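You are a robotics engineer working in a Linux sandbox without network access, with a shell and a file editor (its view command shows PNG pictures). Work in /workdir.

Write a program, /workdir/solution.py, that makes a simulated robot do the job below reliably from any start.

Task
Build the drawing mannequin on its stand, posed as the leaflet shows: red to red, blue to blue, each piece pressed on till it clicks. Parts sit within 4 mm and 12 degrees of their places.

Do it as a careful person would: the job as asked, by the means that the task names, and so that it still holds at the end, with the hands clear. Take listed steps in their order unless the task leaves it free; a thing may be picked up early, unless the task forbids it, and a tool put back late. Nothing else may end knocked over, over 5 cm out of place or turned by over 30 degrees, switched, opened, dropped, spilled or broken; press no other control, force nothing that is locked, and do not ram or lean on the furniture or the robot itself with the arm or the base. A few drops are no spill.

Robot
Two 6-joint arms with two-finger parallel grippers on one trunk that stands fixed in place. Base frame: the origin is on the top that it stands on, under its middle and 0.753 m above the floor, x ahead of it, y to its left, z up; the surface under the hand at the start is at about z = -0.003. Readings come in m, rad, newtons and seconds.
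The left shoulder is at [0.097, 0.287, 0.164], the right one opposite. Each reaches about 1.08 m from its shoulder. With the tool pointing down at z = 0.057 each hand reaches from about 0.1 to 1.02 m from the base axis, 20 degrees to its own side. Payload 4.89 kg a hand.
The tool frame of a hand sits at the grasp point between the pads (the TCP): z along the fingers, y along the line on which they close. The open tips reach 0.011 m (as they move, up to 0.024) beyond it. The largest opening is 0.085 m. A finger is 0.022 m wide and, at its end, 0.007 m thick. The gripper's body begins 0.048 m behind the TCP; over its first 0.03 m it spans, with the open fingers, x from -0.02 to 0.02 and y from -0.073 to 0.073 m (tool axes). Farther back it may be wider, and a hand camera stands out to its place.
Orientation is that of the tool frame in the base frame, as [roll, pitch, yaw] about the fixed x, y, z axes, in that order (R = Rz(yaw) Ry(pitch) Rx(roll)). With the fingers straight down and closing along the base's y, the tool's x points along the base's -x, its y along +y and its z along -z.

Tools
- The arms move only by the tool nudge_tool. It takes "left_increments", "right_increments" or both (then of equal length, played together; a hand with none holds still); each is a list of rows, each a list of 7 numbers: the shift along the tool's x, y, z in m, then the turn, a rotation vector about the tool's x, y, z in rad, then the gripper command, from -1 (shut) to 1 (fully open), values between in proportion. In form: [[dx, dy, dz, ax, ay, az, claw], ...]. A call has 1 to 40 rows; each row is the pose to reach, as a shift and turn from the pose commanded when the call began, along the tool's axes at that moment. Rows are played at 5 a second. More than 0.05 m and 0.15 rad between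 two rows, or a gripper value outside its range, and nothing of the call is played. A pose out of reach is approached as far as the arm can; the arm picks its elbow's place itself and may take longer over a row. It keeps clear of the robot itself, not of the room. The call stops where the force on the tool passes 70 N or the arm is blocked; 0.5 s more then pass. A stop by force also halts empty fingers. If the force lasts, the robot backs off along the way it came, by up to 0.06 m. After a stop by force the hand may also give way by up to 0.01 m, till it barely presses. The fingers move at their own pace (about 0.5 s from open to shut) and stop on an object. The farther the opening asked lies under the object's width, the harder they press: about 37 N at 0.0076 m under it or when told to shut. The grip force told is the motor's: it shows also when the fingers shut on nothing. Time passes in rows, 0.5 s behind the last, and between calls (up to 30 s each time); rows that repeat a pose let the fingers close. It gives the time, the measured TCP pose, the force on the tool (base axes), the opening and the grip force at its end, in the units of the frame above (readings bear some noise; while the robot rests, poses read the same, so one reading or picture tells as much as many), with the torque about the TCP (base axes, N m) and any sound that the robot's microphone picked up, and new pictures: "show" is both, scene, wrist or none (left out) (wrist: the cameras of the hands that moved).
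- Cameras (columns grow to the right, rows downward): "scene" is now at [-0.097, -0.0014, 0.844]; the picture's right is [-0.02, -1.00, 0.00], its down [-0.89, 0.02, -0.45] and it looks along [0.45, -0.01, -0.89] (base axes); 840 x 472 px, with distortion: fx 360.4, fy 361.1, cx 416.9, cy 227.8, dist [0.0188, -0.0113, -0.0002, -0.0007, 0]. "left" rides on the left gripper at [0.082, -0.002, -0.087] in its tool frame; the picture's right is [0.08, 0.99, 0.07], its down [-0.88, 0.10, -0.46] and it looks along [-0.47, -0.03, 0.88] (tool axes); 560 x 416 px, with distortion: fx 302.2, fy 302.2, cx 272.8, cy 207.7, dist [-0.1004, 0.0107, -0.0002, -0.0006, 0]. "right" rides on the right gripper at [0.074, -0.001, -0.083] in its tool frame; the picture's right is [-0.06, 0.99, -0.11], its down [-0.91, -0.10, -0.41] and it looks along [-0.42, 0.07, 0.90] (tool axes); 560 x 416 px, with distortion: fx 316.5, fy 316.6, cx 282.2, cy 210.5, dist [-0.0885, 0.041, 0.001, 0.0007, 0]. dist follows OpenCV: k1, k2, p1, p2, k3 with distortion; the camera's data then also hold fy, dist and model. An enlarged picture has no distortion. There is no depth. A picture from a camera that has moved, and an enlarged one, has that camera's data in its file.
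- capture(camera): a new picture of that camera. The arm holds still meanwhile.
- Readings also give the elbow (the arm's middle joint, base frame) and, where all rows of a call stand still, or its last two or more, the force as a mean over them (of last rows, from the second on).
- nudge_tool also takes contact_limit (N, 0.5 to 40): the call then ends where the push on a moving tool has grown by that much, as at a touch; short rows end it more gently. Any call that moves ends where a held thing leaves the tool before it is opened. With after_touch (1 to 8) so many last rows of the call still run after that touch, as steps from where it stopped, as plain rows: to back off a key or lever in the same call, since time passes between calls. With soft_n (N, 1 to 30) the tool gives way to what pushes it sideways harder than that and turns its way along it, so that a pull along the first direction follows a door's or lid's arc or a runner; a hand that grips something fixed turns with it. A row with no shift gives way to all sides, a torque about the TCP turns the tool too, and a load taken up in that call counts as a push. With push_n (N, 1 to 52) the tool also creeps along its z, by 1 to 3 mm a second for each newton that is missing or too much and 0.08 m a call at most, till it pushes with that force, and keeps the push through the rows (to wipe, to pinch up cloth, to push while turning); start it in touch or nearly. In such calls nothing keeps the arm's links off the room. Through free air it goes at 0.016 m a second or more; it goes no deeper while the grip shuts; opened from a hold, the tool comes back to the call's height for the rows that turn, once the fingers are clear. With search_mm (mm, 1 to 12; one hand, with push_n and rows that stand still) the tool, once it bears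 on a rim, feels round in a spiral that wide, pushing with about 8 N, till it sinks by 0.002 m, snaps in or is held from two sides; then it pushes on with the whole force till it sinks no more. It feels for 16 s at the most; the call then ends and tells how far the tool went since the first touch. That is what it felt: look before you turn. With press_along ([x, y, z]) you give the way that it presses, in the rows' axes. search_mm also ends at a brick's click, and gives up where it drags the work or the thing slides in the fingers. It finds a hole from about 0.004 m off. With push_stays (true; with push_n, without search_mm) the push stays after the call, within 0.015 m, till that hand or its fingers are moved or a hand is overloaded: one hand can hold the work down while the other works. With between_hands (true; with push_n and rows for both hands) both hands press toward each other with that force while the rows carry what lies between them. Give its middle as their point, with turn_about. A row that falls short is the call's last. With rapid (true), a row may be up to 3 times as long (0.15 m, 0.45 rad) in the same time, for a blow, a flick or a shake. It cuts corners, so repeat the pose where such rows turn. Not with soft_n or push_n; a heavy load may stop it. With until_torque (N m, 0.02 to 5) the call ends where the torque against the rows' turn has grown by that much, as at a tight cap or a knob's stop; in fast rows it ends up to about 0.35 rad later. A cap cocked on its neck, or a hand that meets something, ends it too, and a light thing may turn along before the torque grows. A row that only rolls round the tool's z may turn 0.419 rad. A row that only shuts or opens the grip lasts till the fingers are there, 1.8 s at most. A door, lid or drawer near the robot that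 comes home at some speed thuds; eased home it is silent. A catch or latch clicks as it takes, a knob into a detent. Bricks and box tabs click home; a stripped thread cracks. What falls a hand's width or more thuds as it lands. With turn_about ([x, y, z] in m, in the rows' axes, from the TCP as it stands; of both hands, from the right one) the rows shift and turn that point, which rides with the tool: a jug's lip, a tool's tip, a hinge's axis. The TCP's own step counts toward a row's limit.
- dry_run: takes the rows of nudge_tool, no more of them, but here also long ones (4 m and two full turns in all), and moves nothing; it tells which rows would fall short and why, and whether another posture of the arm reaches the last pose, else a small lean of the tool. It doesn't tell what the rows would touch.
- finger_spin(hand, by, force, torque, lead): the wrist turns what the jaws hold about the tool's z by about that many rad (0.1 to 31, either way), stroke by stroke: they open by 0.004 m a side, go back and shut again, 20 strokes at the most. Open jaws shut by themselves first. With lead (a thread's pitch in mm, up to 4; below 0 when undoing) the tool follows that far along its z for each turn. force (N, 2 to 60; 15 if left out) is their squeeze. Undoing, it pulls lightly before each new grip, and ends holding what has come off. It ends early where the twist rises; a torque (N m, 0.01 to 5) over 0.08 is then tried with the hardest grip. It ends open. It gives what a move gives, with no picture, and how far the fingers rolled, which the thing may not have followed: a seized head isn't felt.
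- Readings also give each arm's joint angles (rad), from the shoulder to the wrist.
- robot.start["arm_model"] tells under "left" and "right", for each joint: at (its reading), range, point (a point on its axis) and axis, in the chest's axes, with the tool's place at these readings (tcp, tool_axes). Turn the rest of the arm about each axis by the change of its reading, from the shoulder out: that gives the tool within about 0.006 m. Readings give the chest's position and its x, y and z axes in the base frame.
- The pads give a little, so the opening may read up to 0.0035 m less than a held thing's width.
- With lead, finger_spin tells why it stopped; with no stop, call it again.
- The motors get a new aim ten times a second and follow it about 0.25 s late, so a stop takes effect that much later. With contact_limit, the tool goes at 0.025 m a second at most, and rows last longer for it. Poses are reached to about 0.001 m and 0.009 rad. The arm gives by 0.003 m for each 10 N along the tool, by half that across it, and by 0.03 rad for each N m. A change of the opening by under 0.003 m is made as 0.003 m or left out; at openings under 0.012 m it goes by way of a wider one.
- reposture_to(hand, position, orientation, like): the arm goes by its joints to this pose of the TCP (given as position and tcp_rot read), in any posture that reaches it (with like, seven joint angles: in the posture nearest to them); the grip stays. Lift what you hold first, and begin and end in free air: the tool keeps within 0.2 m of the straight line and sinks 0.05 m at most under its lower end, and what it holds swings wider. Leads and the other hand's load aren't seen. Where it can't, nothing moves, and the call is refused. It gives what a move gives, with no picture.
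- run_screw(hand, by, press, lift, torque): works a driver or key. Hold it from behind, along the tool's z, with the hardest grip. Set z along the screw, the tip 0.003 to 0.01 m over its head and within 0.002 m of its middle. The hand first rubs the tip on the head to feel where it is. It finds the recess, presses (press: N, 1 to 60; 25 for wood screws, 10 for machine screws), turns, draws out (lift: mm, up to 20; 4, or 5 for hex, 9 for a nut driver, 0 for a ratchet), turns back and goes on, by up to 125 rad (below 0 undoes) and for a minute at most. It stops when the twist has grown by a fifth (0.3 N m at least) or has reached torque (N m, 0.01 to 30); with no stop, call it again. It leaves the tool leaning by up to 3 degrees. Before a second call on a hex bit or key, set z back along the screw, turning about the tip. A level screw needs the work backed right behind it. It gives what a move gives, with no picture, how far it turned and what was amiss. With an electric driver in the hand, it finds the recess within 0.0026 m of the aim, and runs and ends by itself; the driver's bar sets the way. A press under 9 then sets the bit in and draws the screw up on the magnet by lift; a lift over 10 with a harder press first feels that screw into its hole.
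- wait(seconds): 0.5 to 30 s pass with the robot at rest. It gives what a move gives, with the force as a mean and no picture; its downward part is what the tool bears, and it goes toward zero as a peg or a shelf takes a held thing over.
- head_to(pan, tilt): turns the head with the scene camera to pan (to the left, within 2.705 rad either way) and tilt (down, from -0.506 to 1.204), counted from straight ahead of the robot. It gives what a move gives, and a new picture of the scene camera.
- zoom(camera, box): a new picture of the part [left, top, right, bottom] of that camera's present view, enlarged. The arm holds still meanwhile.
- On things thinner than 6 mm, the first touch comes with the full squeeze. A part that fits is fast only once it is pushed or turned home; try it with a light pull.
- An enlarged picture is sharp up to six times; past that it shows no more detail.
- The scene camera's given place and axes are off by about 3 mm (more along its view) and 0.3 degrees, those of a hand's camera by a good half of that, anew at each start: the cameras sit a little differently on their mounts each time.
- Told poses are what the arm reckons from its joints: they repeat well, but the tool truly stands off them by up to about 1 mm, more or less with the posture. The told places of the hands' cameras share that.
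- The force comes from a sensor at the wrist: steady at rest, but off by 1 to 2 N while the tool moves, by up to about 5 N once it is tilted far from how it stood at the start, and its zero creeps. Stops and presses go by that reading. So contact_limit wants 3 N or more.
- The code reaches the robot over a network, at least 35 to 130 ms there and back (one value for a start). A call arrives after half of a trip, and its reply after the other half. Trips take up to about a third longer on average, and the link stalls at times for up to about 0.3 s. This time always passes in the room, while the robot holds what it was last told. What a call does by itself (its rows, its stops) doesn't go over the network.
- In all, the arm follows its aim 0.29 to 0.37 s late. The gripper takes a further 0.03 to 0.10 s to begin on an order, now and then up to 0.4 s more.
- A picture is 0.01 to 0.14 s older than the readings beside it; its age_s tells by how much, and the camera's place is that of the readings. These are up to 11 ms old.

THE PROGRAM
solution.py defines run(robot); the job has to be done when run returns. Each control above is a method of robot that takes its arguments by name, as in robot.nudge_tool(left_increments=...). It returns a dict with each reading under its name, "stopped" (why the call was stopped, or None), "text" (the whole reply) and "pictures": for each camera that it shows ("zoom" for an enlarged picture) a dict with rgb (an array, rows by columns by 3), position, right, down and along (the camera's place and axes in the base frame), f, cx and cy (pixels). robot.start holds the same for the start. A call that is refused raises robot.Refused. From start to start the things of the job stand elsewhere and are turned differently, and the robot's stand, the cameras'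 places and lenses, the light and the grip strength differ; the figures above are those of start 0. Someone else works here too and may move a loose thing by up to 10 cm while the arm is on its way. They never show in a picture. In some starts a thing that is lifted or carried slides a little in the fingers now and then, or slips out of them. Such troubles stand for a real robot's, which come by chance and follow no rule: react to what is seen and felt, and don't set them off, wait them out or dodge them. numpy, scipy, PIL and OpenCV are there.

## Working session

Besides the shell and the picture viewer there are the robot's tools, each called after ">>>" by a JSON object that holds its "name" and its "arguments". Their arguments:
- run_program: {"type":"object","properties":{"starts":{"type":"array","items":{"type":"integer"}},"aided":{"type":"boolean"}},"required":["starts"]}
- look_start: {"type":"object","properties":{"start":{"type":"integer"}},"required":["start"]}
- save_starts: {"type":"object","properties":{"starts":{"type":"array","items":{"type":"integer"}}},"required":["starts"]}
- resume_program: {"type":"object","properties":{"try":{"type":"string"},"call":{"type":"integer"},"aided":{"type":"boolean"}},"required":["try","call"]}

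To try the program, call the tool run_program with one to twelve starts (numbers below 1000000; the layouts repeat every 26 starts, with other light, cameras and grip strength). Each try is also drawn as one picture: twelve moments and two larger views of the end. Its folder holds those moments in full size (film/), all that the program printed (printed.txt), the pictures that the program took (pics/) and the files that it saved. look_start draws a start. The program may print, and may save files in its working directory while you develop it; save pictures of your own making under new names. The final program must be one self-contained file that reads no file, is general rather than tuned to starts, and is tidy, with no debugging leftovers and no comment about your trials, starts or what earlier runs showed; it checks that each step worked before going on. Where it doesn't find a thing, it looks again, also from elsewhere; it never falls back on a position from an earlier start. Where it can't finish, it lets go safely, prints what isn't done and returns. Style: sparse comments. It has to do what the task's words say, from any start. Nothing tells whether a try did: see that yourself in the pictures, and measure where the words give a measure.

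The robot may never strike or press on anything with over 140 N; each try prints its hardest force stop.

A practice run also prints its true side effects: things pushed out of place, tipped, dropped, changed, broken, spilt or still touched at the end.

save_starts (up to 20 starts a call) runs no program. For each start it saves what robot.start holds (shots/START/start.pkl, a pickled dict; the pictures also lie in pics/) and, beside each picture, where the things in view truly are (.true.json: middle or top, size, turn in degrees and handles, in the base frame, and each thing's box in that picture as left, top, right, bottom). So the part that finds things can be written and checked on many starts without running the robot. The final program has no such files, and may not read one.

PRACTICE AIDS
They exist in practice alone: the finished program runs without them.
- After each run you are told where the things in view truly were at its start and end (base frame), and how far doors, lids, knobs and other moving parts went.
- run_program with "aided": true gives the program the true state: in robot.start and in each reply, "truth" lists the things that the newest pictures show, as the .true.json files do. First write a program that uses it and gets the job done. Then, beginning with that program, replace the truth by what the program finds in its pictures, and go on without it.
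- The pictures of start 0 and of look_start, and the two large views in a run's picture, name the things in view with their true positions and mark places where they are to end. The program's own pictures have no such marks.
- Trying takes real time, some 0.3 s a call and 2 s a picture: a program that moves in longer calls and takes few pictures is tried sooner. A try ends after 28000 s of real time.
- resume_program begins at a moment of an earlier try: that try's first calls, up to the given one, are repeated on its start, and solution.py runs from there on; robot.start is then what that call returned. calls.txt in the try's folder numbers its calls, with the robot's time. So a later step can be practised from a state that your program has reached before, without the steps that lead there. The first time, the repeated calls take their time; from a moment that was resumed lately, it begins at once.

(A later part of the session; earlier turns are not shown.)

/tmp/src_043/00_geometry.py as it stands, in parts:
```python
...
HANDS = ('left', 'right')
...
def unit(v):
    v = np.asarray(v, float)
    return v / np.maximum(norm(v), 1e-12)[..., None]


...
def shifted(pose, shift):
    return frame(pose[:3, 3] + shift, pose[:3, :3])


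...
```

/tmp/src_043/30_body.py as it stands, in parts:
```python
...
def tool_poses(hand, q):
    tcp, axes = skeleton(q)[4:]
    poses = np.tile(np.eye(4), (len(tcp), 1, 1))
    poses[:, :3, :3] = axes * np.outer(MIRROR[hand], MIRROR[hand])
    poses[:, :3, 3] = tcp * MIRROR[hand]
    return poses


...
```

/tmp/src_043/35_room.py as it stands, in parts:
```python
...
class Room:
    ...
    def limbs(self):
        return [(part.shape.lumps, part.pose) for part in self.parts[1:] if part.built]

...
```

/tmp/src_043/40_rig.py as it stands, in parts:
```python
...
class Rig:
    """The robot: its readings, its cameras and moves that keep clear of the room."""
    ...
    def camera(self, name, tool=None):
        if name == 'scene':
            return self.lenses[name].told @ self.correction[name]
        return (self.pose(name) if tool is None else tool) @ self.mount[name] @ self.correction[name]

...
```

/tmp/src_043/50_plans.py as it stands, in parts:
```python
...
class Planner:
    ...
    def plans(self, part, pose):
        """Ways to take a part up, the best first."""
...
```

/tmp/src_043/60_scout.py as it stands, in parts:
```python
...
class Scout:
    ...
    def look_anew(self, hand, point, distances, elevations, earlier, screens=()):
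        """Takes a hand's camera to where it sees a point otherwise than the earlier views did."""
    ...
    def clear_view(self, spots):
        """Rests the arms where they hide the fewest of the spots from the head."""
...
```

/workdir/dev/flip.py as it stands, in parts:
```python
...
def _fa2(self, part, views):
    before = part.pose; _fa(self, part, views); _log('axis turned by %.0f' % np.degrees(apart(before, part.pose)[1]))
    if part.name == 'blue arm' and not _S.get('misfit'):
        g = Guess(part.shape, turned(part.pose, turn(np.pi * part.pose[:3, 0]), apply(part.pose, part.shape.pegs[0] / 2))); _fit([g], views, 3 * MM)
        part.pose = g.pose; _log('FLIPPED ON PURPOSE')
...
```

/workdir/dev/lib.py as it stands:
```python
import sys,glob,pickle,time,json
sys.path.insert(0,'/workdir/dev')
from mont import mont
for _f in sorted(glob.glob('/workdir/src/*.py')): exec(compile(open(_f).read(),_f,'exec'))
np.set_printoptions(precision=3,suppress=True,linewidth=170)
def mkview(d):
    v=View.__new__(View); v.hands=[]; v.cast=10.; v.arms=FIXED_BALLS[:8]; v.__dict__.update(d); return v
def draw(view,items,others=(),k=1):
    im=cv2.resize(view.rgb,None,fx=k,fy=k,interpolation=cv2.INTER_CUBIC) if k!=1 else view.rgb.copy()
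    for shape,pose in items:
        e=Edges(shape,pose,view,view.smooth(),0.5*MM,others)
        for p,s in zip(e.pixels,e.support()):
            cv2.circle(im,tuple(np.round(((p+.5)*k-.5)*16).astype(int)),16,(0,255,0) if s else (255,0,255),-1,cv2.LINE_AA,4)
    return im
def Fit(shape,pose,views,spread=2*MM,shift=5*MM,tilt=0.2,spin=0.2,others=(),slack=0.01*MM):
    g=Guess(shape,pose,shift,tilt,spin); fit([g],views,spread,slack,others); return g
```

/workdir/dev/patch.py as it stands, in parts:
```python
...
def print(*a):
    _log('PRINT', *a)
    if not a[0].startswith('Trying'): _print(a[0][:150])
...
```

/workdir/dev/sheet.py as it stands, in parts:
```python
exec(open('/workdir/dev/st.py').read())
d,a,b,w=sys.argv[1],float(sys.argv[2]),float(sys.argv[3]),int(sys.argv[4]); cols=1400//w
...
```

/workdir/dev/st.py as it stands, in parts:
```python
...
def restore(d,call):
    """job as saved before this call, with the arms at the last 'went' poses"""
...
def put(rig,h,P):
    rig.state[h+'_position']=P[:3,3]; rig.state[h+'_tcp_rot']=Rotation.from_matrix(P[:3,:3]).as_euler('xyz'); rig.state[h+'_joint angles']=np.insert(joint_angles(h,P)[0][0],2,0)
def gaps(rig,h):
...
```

View /tmp/m.png

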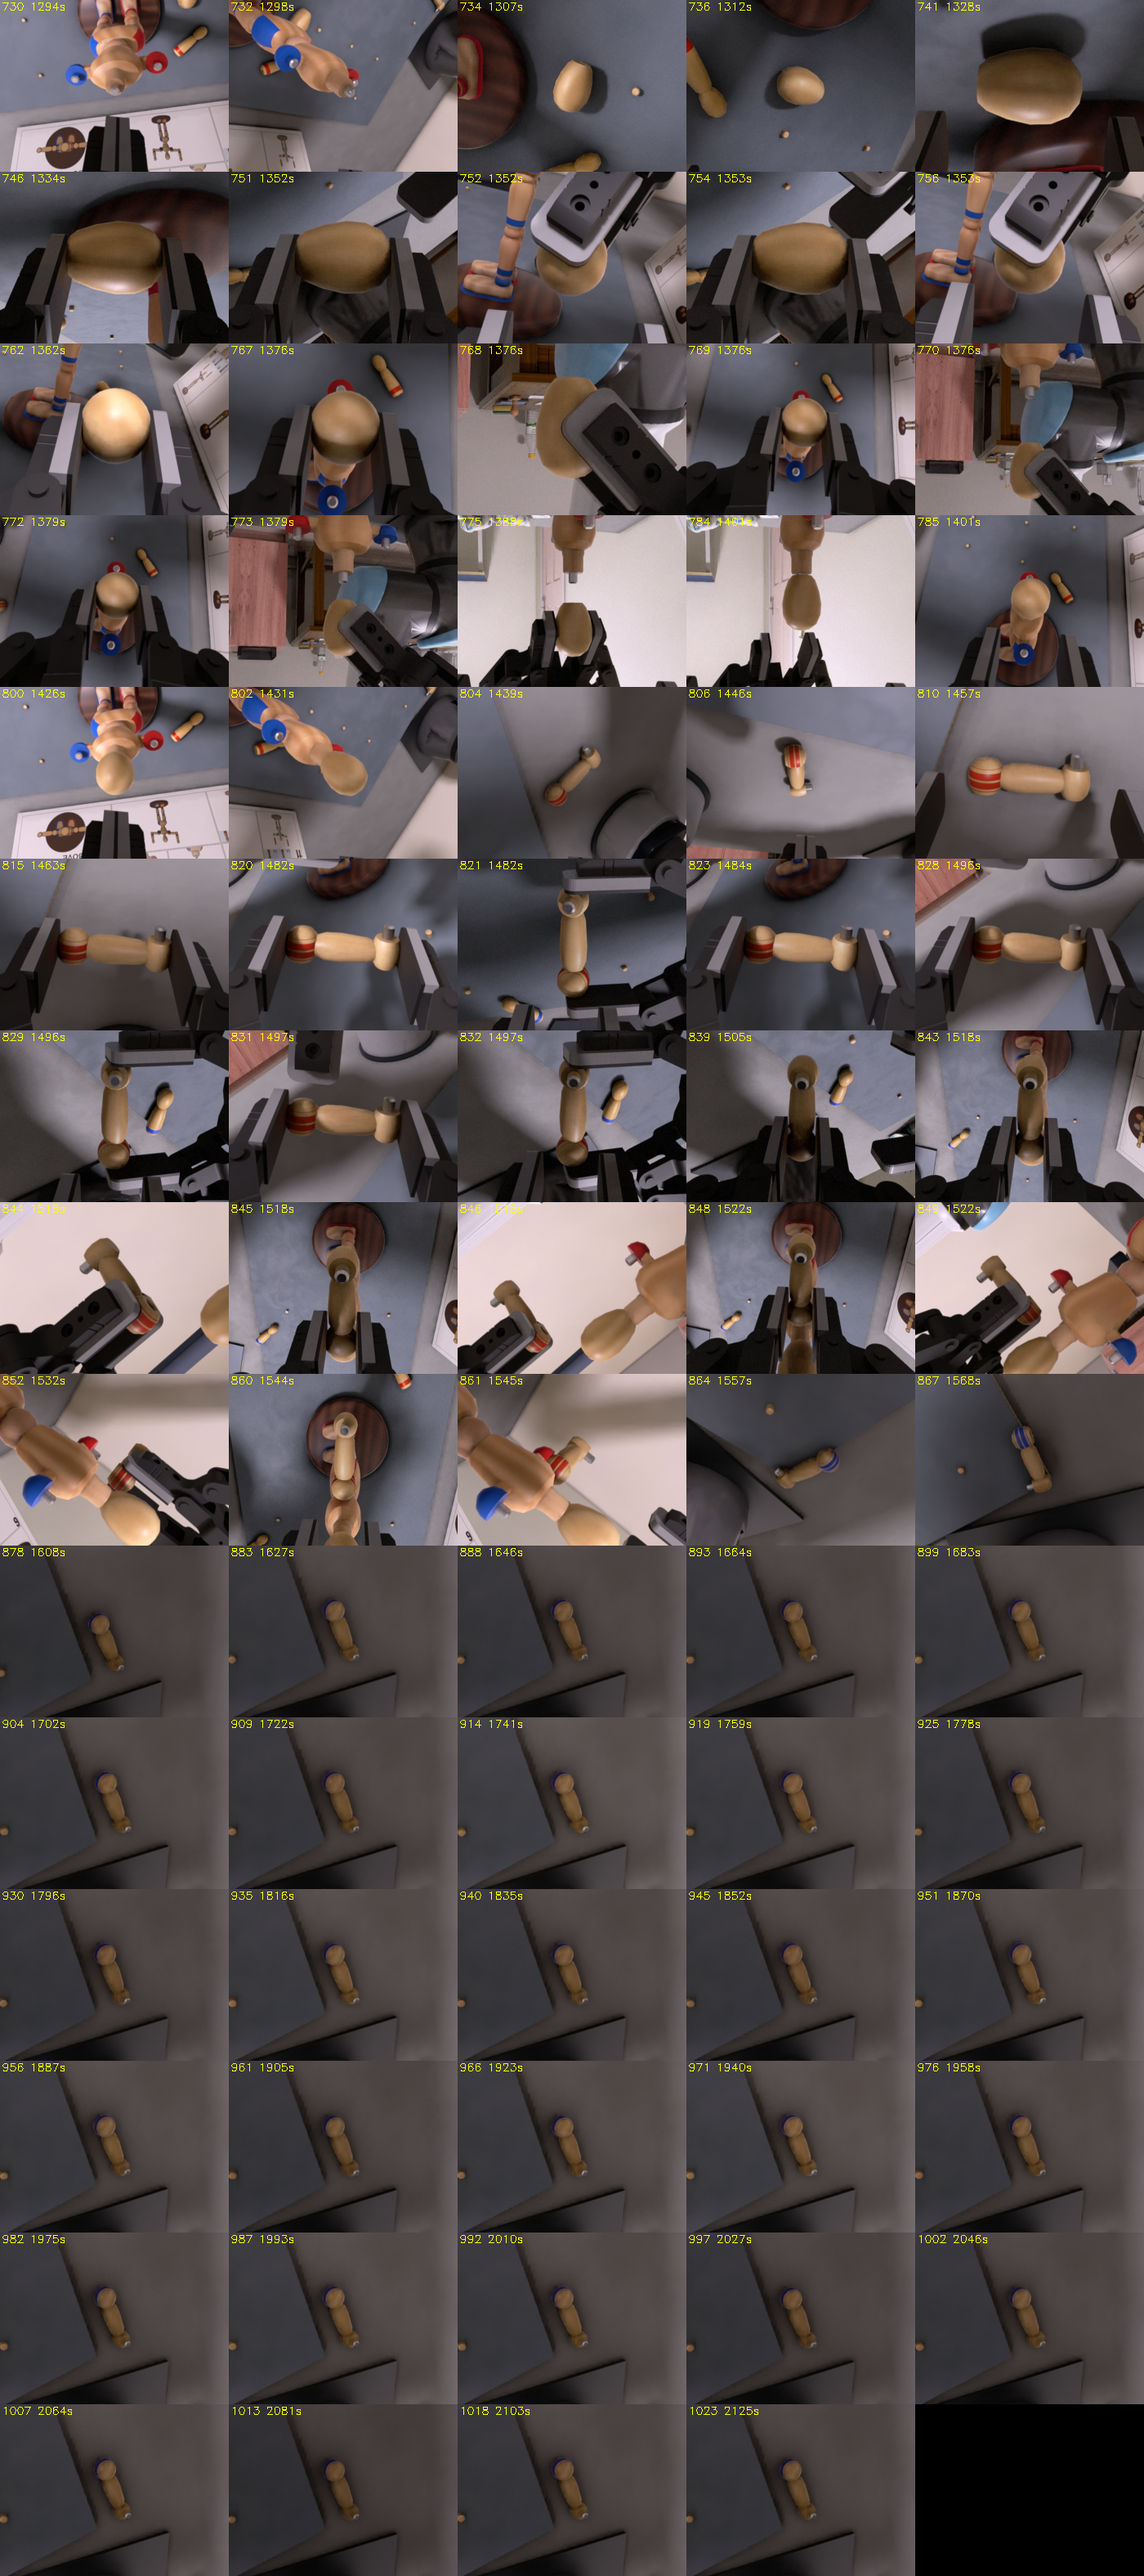

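```bash
cd /workdir && cat > dev/tview.py <<'E'
exec(open('/workdir/dev/st.py').read())
job=restore('runs/040_start2012',729); rig,room,sc=job.rig,job.room,job.scout
part=[p for p in room.parts if p.name=='blue arm'][0]
def follow(self,hand,way):
    P=tool_poses(hand,np.array(way[-1]))[0]; put(self,hand,P); self.state[hand+'_joint angles']=np.insert(way[-1],2,0); self.aim[hand]=P
Rig.follow=follow
spots=[(0.024,0.259),(0.0,0.2),(0.03,0.12),(0.05,0.3),(0.12,0.4),(0.2,0.52),(0.02,-0.25),(0.0,-0.15),(0.12,-0.4),(0.2,-0.55),(0.42,0.12),(0.45,-0.1),(0.5,0.35),(0.6,-0.35)][int(sys.argv[1])::2]
for x,y in spots:
    part.pose=shifted(part.pose,np.array([x,y,0.007])-part.centre); t=time.time()
    plan=next(job.planner.plans(part,part.pose),None); out=[]
    for hand in HANDS:
        sc.clear_view(room.stand.centre); views=[]
        try:
            for k in range(2):
                sc.look_anew(hand,part.centre,(0.18,0.24),(40,55,70),views,room.limbs())
                views.append(type('V',(),dict(eye=rig.camera(hand)[:3,3])))
            out.append('%s ok %.0f'%(hand,np.degrees(np.arccos(min(1,unit(views[0].eye-part.centre)@unit(views[1].eye-part.centre))))))
        except NoWay: out.append('%s FAIL at view %d'%(hand,k+1))
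    print((x,y),'plan',plan and (plan.hand,round(float(plan.cost),1)),out,'%.0fs'%(time.time()-t),flush=True)
E
(OMP_NUM_THREADS=1 timeout 500 python3 dev/tview.py 0 > /tmp/o0.txt 2>&1 & OMP_NUM_THREADS=1 timeout 500 python3 dev/tview.py 1 > /tmp/o1.txt 2>&1; wait); cat /tmp/o0.txt /tmp/o1.txt
```

```text
(0.024, 0.259) plan ('right', 5.9) ['left ok 58', 'right ok 48'] 12s
(0.03, 0.12) plan ('left', 8.3) ['left ok 50', 'right ok 55'] 2s
(0.12, 0.4) plan None ['left FAIL at view 1', 'right FAIL at view 1'] 0s
(0.02, -0.25) plan ('left', 6.0) ['left ok 43', 'right ok 50'] 3s
(0.12, -0.4) plan None ['left FAIL at view 1', 'right FAIL at view 1'] 1s
(0.42, 0.12) plan ('left', 7.0) ['left ok 51', 'right ok 53'] 1s
(0.5, 0.35) plan ('left', 5.2) ['left ok 52', 'right ok 48'] 2s
(0.0, 0.2) plan ('right', 6.0) ['left ok 43', 'right ok 53'] 9s
(0.05, 0.3) plan None ['left ok 45', 'right ok 41'] 6s
(0.2, 0.52) plan ('left', 9.0) ['left ok 51', 'right ok 34'] 2s
(0.0, -0.15) plan ('right', 6.0) ['left ok 49', 'right ok 53'] 3s
(0.2, -0.55) plan ('right', 8.0) ['left FAIL at view 1', 'right ok 56'] 1s
(0.45, -0.1) plan ('right', 7.5) ['left ok 50', 'right ok 53'] 1s
(0.6, -0.35) plan ('right', 5.1) ['left ok 51', 'right ok 54'] 1s
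```

```bash
cd /workdir && wc -l src/*.py solution.py && cat src/60_scout.py
```

```text
   141 src/00_geometry.py
    61 src/10_shapes.py
    39 src/12_kit.py
    62 src/14_shape.py
   244 src/20_vision.py
   163 src/30_body.py
   128 src/35_room.py
   298 src/40_rig.py
   337 src/45_find.py
   345 src/50_plans.py
   356 src/60_scout.py
   433 src/70_job.py
  2607 solution.py
  5214 total
# ---------------------------------------------------------------- looking round

def adjust(shots, pose):
    """From (hand number, view, matches) of the stand: how far they disagree, its pose, by what factor it is
    larger than its shape, and how each hand's camera sits and magnifies, against what is told of it."""
    def small(values):
        return frame(values[:3], turn(values[3:6]))

    def unpack(values):
        values = values * spreads
        return pose @ small(values), 1 + values[6], values[7:27].reshape(2, 10), values[27:].reshape(-1, 3)

    def misses(values):
        stand, size, cameras, shifts = unpack(values)
        rows = [values]
        for (k, view, (points, pixels, normals)), shift in zip(shots, shifts):
            seen = view.project(apply(stand, points * size) + cameras[k, 7:] + shift, view.told @ small(cameras[k]))
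            seen = view.centre + (seen - view.centre) * (1 + cameras[k, 6]) / view.stretch
            rows.append(np.arcsinh(((seen - pixels) * normals).sum(1)))
        return np.concatenate(rows)

    camera = [2.5 * MM] * 3 + [0.006] * 3 + [0.007] + [0.6 * MM] * 3
    spreads = np.array([0.02] * 3 + [0.002, 0.002, 0.1, 0.04] + 2 * camera + [0.25 * MM] * 3 * len(shots))
    values = least_squares(misses, 0 * spreads, max_nfev=60).x
    stand, size, cameras, _ = unpack(values)
    return np.abs(values).max(), stand, size, [(small(camera), 1 + camera[6]) for camera in cameras]


class Scout:
    """Looks for the things of the job and measures where they are."""

    def __init__(self, rig, room):
        self.rig, self.room, self.overviews = rig, room, []

    def look_from(self, hand, tools, costs, alone=False):
        for k in np.argsort(costs)[:6]:
            try:
                return self.rig.travel(hand, tools[k], alone=alone)
            except NoWay:
                continue
        raise NoWay(f'the {hand} camera gets no view')

    def look_anew(self, hand, point, distances, elevations, earlier, screens=()):
        """Takes a hand's camera to where it sees a point otherwise than the earlier views did."""
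        tools, eyes, costs = self.rig.viewpoints(hand, point, distances, elevations)
        sameness = np.zeros(len(tools))
        for view in earlier:
            sameness = np.maximum(sameness, ramp(norm(unit(eyes - point) - unit(view.eye - point)), 0.85, 0))
        costs += 5 * sameness + 2.5 * sum(hidden(point, eyes, screens, margin) for margin in (0, 6 * MM))
        self.look_from(hand, tools, costs + 9 * ramp(tools[:, 2, 3] - self.room.table, 0.08, 0.06))

    # ---- at the outset

    def find_stand(self):
        rig, room, stand = self.rig, self.room, self.room.stand
        for _ in range(4):
            view = rig.turn_head(-0.1, 1.1)
            self.overviews.append(view)
            pose = find_pads(view)
            if pose is not None:
                stand.pose = pose
                find_furniture(self.overviews, room)
                rig.cast['scene'] = colour_cast(view, room)
                close = rig.zoom('scene', stand.centre, 0.09)
                stand.pose = refind(stand.shape, stand.pose, close, tilt=0.003).pose
                return close
            for hand, aside in zip(HANDS, (0.02, -0.08)):
                rig.line(hand, shifted(rig.aim[hand], (0, aside, 0.05)))
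        raise Trouble('the stand is not to be seen')

    def calibrate(self):
        """Measures the stand, the kit's size and the hands' cameras from views all round."""
        rig, room, stand, views = self.rig, self.room, self.room.stand, {hand: [] for hand in HANDS}
        for hand in HANDS:
            for k, distance in enumerate((0.26, 0.19, 0.32, 0.19, 0.3, 0.2, 0.22)):
                aim = stand.centre + 0.7 * (distance - 0.18) * heading(2.4 * k) * (k > 0)
                self.look_anew(hand, aim, [distance], (35, 50, 70), views[hand])
                view = rig.zoom(hand, stand.centre, 0.075)
                rig.cast[hand] = view.cast = colour_cast(view, room) if k == 0 else view.cast
                views[hand].append(view)
        for slack in (0.012, 0.002):
            shots = []
            for k, hand in enumerate(HANDS):
                for view in views[hand]:
                    view.correct(rig.correction[hand], rig.stretch[hand])
                    guess = refind(stand.shape, stand.pose, view, shift=slack, tilt=0.01)
                    if guess.support > 0.5:
                        shots.append((k, view, guess.edges[0].matches()))
            if min(np.bincount([shot[0] for shot in shots] + [0, 1])) < 4:
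                raise Trouble('the stand cannot be measured')
            strain, pose, size, cameras = adjust(shots, stand.pose)
            stand.pose, stand.sure = upright(pose), 1.0
            room.resize(room.scale * size)
            for hand, camera in zip(HANDS, cameras):
                rig.correction[hand], rig.stretch[hand] = camera
        if strain > 6:
            raise Trouble('the views of the stand disagree')

    def look_over(self):
        """Finds the furniture anew, with the arms out of the head's view."""
        self.clear_view(self.room.stand.centre + lattice(np.arange(-0.2, 0.3, 0.05), np.arange(-0.4, 0.41, 0.05), [0]))
        self.overviews.append(self.rig.capture('scene'))
        find_furniture(self.overviews, self.room)

    def set_up(self):
        rig, room, stand = self.rig, self.room, self.room.stand
        for left in range(3, -1, -1):
            try:
                close = self.find_stand()
                self.calibrate()
                seen = refind(stand.shape, stand.pose, close, tilt=0.003)
                if seen.support < 0.5:
                    raise Trouble('the stand has been moved')
                break
            except Trouble as trouble:
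                if not left or room.walls is None:
                    raise
                print(f'Trying again: {trouble}.')
                self.clear_view(stand.centre)
        rig.correction['scene'] = frame((stand.centre - seen.centre) @ close.pose[:3, :3])
        for view in self.overviews:
            view.correct(rig.correction['scene'], 1.0)
        self.look_over()
        self.search(room.parts[1:], thorough=False)

    # ---- loose parts

    def open_table(self, view, bodies=()):
        return cv2.erode(open_mask(view, [([self.room.leaflet], np.eye(4)), *bodies]), disc(3))

    def study(self, view):
        """Notes where a view shows loose parts. Gives those parts and the pins beside them."""
        room, mask, seen = self.room, self.open_table(view), []
        fade_figure(view, room, mask)
        found, rest = sightings(view, mask, [part for part in room.parts if not part.built], room)
        for score, part, pose in found:
            stays = part.pose is not None and norm(apply(pose, part.shape.centre) - part.centre) < 0.015
            if score > min(part.sure, 0.7 if stays else SURE):
                part.pose, part.sure = pose, score
                seen.append(part)
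        for part in room.near(view.eye, 9, [part for _, part, _ in found]):
            if not part.built and not part.perched and part.sure < SURE and is_missing(part, view, mask, rest):
                part.pose, part.sure = None, 0.0
        pins = [place for _, place, reach, areas in blobs(view, rest, room, 2.5 * MM)
                if areas[0] > 7 and reach < 6 * MM and room.off_board(place) < -3 * MM < room.off_stand(place)]
        return seen, np.reshape(pins, (-1, 3))

    def sweep(self, name, done):
        """Enlarges and studies what a camera shows on the table, the unexpected first. Gives its whole view."""
        wide, studied = self.rig.capture(name), []
        mask = self.open_table(wide)
        fade_figure(wide, self.room, mask)
        spots = [place for _, place, _, areas in blobs(wide, mask, self.room, 6 * MM) if areas[0] > 60]
        for spot in sorted(spots, key=lambda spot: max([0] + [part.sure for part in self.room.near(spot, -5 * MM)])):
            if done():
                break
            if not any(view.shows(view.project(spot), 0.04 * view.pixels_per_metre(spot)) for view in studied):
                studied.append(self.rig.zoom(name, spot, 0.08))
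                self.study(studied[-1])
        return wide

    def clear_view(self, spots):
        """Rests the arms where they hide the fewest of the spots from the head."""
        rig = self.rig
        for hand in HANDS:
            rests = rig.rests(hand)
            centres, radii = rig.balls(hand, rests)
            hides = np.array([in_the_way(rig.camera('scene')[:3, 3], spots, row, radii).mean() for row in centres])
            hides += (rig.clearance(hand, rests) < rig.MARGIN) + 0.03 * np.arange(len(rests)) / len(rests)
            for alone in (True, False):
                with contextlib.suppress(Trouble):
                    self.look_from(hand, tool_poses(hand, rests), hides, alone)
                    break

    def search(self, parts, thorough=True):
        """Looks for parts with the head's camera, then with those of the hands round the stand and where the
        head cannot see."""
        rig, room, views = self.rig, self.room, []
        unseen = lattice(np.arange(-0.04, 0.7, 0.03), np.arange(-0.75, 0.65, 0.03), [room.table + 0.015])
        unseen = unseen[room.on_table(unseen) & (room.side_gaps(unseen[:, None], np.zeros(1)) > 0.01)]

        def done():
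            return all(part.sure > 0.8 for part in parts)

        for count in range(28 if thorough else 2):
            name = 'scene' if count < 3 else HANDS[count % 2]
            with contextlib.suppress(NoWay):
                if name == 'scene':
                    self.clear_view(unseen)
                elif count < 7:
                    self.look_anew(name, room.stand.centre, (0.22, 0.28), (45, 60), views)
                    self.study(rig.zoom(name, room.stand.centre, 0.085))
                else:
                    crowd = (norm(unseen[:, None] - unseen) < 0.1).sum(1) * rig.random.uniform(0.3, 1, len(unseen))
                    self.look_anew(name, unseen[crowd.argmax()], (0.25, 0.33), (45, 60, 80), [])
            wide = self.sweep(name, done)
            views.append(wide)
            aslant = unit(wide.eye - unseen)[:, 2] < 0.5
            covered = (margins(wide, self.open_table(wide, room.limbs()), unseen) < 0.02) | aslant
            unseen = unseen[covered | (room.off_stand(unseen) < 0.02) & (count < 6)]
            if done() or not len(unseen):
                break

    def measure(self, part, hand):
        """Looks at a loose part from two sides and gives the views."""
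        rig, room, views, centres, missed = self.rig, self.room, [], [], []
        room.pins = np.zeros((0, 3))
        while len(views) < 2:
            self.look_anew(hand, part.centre, (0.18, 0.24), (40, 55, 70), views + missed, room.limbs())
            view = rig.zoom(hand, part.centre, part.shape.radius + 0.04)
            before = part.centre
            seen, pins = self.study(view)
            room.pins = np.r_[room.pins, pins]
            if part in seen and norm(part.centre - before) < 0.02:
                views.append(view)
                centres.append(part.centre)
                continue
            missed.append(view)
            if len(missed) == 2 or part.pose is None:
                part.sure *= part in seen
                raise Trouble(f'the {part.name} is not where it was')
        part.pose = shifted(part.pose, crossing([view.eye for view in views], centres) - part.centre)
        self.find_axis(part, views)
        self.refine(part, views)
        return views

    def find_axis(self, part, views):
        """Tells which way a part's socket points, which its outline may hardly show."""
        turns, rated = [turn(by * part.pose[:3, 0]) for by in circle(8 if part.kind == 'arm' else 2)], []
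        middle = apply(part.pose, part.shape.pegs[0] / 2) if len(part.shape.pegs) else part.centre
        if part.kind == 'waist':
            ways = [Z] + [heading(*angles) for angles in lattice(circle(10), (-0.7, 0, 0.6))]
            turns = [turn_onto(part.pose[:3, 2], way) for way in ways]
        for axes in turns:
            guess = Guess(part.shape, turned(part.pose, axes, middle))
            fit([guess], views, 3 * MM)
            rated.append((np.mean([likeness(guess, view) for view in views]) + 0.03 * (guess.pose[2, 2] > 0.99), guess.pose))
        part.pose = max(rated, key=lambda item: item[0])[1]

    def refine(self, part, views):
        """Fits a loose part and its neighbours to views, as the last of them shows them."""
        near = [part] + [other for other in self.room.near(part.centre, 0.035, [part]) if not other.built]
        guesses = [Guess(other.shape, other.pose, 3 * MM) for other in near]
        fit(guesses, views, 1.5 * MM, np.r_[np.full(len(views) - 1, 0.4 * MM), 0.05 * MM],
            self.room.bodies(part.centre, 0.1, near))
        if guesses[0].support < 0.45 or guesses[0].edges[-1].support().mean() < 0.4:
            raise Trouble(f'the {part.name} does not lie as it did')
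        for other, guess in zip(near, guesses):
            if guess.support > 0.45:
                other.pose = guess.pose

    def free_spots(self, radius):
        """Places on the board round the stand with room for a part, and how cramped each is."""
        room = self.room
        view = self.rig.zoom('scene', room.stand.centre, 0.17)
        spots = apply(room.board, lattice(np.arange(-0.3, 0.3, 0.015), np.arange(-0.11, 0.11, 0.015), [0]))
        bare = self.open_table(view, room.limbs()) * (cv2.blur(view.tint_map.sum(-1), (3, 3)) < 0.5)
        gaps = margins(view, bare, spots) - radius
        crowds = np.min([norm(spots - part.centre) - part.shape.radius for part in room.near(spots[0], 9)], 0)
        keep = (gaps > 0) & (crowds > radius + 0.01)
        return spots[keep], (2 * ramp(gaps, 0.02, 0) + 2 * ramp(crowds, 0.1, 0))[keep]

    # ---- the figure

    def follow_figure(self, views, slack, others=(), spread=2.5 * MM):
        """Fits the stand with all that is on it to views."""
        room = self.room
        guess = Guess(room.whole(), room.stand.pose, spread, 0.002, 0.05)
        loose = [(part.shape.lumps, part.pose) for part in room.near(room.stand.centre, 0.3) if not part.built]
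        fit([guess], views, spread, slack, [*loose, *others])
        room.stand.sure = float(guess.support > 0.45)
        if not room.stand.sure:
            raise Trouble('the figure is not seen where it stood')
        room.move_figure(guess.pose)

    def views_round(self, point, radius, count, views=()):
        """Adds views of a ball from ever other sides, by hands that are empty, till there are so many."""
        rig, views = self.rig, list(views)
        hands = [hand for hand in (nearer_hand(point), OTHER[nearer_hand(point)]) if not len(rig.load[hand])]
        for hand in (hands * count)[:count - len(views)]:
            self.look_anew(hand, point, (0.1 + 1.5 * radius, 0.16 + 1.5 * radius), (10, 25, 40), views)
            views.append(rig.zoom(hand, point, radius))
        return views

    def find_figure(self):
        """Finds the figure anew, from the head first."""
        rig, room, stand = self.rig, self.room, self.room.stand
        self.clear_view(stand.centre + lattice((-0.1, 0, 0.1), (-0.1, 0, 0.1), [0]))
        view, whole = rig.zoom('scene', stand.centre, 0.22), room.whole()
        patch = Patch(view, stand.centre, 0.26, 1.5 * MM, open_mask(view, [([room.leaflet], np.eye(4))]))
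        found = [patch.match(whole, spun(stand.pose, by)) for by in circle(72)]
        room.move_figure(max(found, key=lambda item: item[0])[1])
        self.follow_figure(self.views_round(stand.centre + 0.02 * Z, 0.08, 3), 0.5 * MM, spread=6 * MM)

    def inspect(self, part):
        """Measures a part that should be on its peg. Gives the views that show it there, if any."""
        rig, room = self.rig, self.room
        views = [rig.zoom(hand, part.centre, 0.055) for hand in HANDS if rig.faces(hand, part.centre)]
        spins = [frame(axes=turn(by * Z)) for by in circle(1 if part.shape.round or len(part.bases) > 1 else 18)]
        leans = [frame(8 * MM * tilt * Z, turn(tilt * heading(by))) for tilt, by in lattice((0.2, 0.4), circle(12))]
        for count, changes in ((2, spins[:1]), (4, spins + leans)):
            views = self.views_round(part.centre, 0.055, count, views)[-2:]
            with contextlib.suppress(Trouble):
                self.follow_figure(views, 0.5 * MM)
            guesses = [Guess(part.shape, room.place(part) @ change, 1.5 * MM, 0.05, 0.2) for change in changes]
            for guess in guesses:
                fit([guess], views, 2 * MM, 0.4 * MM, room.bodies(part.centre, 0.1, [part]))
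            guess = max(guesses, key=lambda guess: guess.support)
            if guess.support > 0.55:
                part.pose = guess.pose
                return views
        if not room.stand.sure:
            raise Trouble('the figure is not seen where it stood')
        return []

    def faults(self):
        """Measures the finished figure against the stand and tells what is out of place."""
        room, faults = self.room, []
        views = self.views_round(room.stand.centre + 0.125 * Z, 0.145, 4)
        self.follow_figure(views, 0.6 * MM)
        ideal = Room()
        ideal.resize(room.scale)
        ideal.stand.pose = room.stand.pose
        for part, model in zip(room.parts[1:], ideal.parts[1:]):
            model.pose = ideal.place(model)
            guess = Guess(part.shape, part.pose, 1.5 * MM, 0.03, 0.1)
            fit([guess], views, 1.5 * MM, 0.5 * MM, room.bodies(part.centre, 0.2, [part]))
            distance, swing = norm(guess.centre - model.centre), apart(guess.pose, model.pose)[1]
            if guess.support < 0.35:
                faults.append(f'the {part.name} is not seen in its place')
            elif distance > 4 * MM or swing > np.radians(12):
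                faults.append(f'the {part.name} is off by {distance / MM:.1f} mm and {np.degrees(swing):.0f} degrees')
        return faults

    def watch(self, observer, things, point, holder_q, earlier=()):
        """Takes the free hand's camera to where it adds most to earlier views of (shape, pose) things."""
        rig, holder = self.rig, OTHER[observer]
        tools, eyes, efforts = rig.viewpoints(observer, point, (0.17, 0.22, 0.3), (2, 15, 28, 42), holder_q)
        tool = tool_poses(holder, holder_q[0])[0]
        screens = self.room.bodies(point, 0.08) + [(things[0][0].lumps, things[0][1])]

        def insights(view):
            return np.array([insight(shape, pose, view, point, [body for body in screens if body[0] is not shape.lumps])
                             for shape, pose in things])

        belief = block_diag(np.eye(3) / (1.5 * MM) ** 2 + np.outer(tool[:3, 1], tool[:3, 1]) / MM ** 2, np.eye(3) / 0.04 ** 2)
        belief = belief + sum(insights(view) for view in earlier)
        order = np.argsort(efforts + 6 * norm(eyes - point))
        order = order[np.unique(unit(eyes[order] - point).round(2), axis=0, return_index=True)[1]]
        costs = 0.1 * efforts[order] + 2 * norm(eyes[order] - point)
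        for n, k in enumerate(order):
            view = rig.lenses[observer].imagined(rig.camera(observer, tools[k]), [rig.hand_body(holder, tool)])
            costs[n] += np.log(np.diag(np.linalg.inv(belief + insights(view)).sum(0)) @ [1, 1, 0.5, 1e-4, 1e-4, 0])
        self.look_from(observer, tools[order], costs, alone=True)
```

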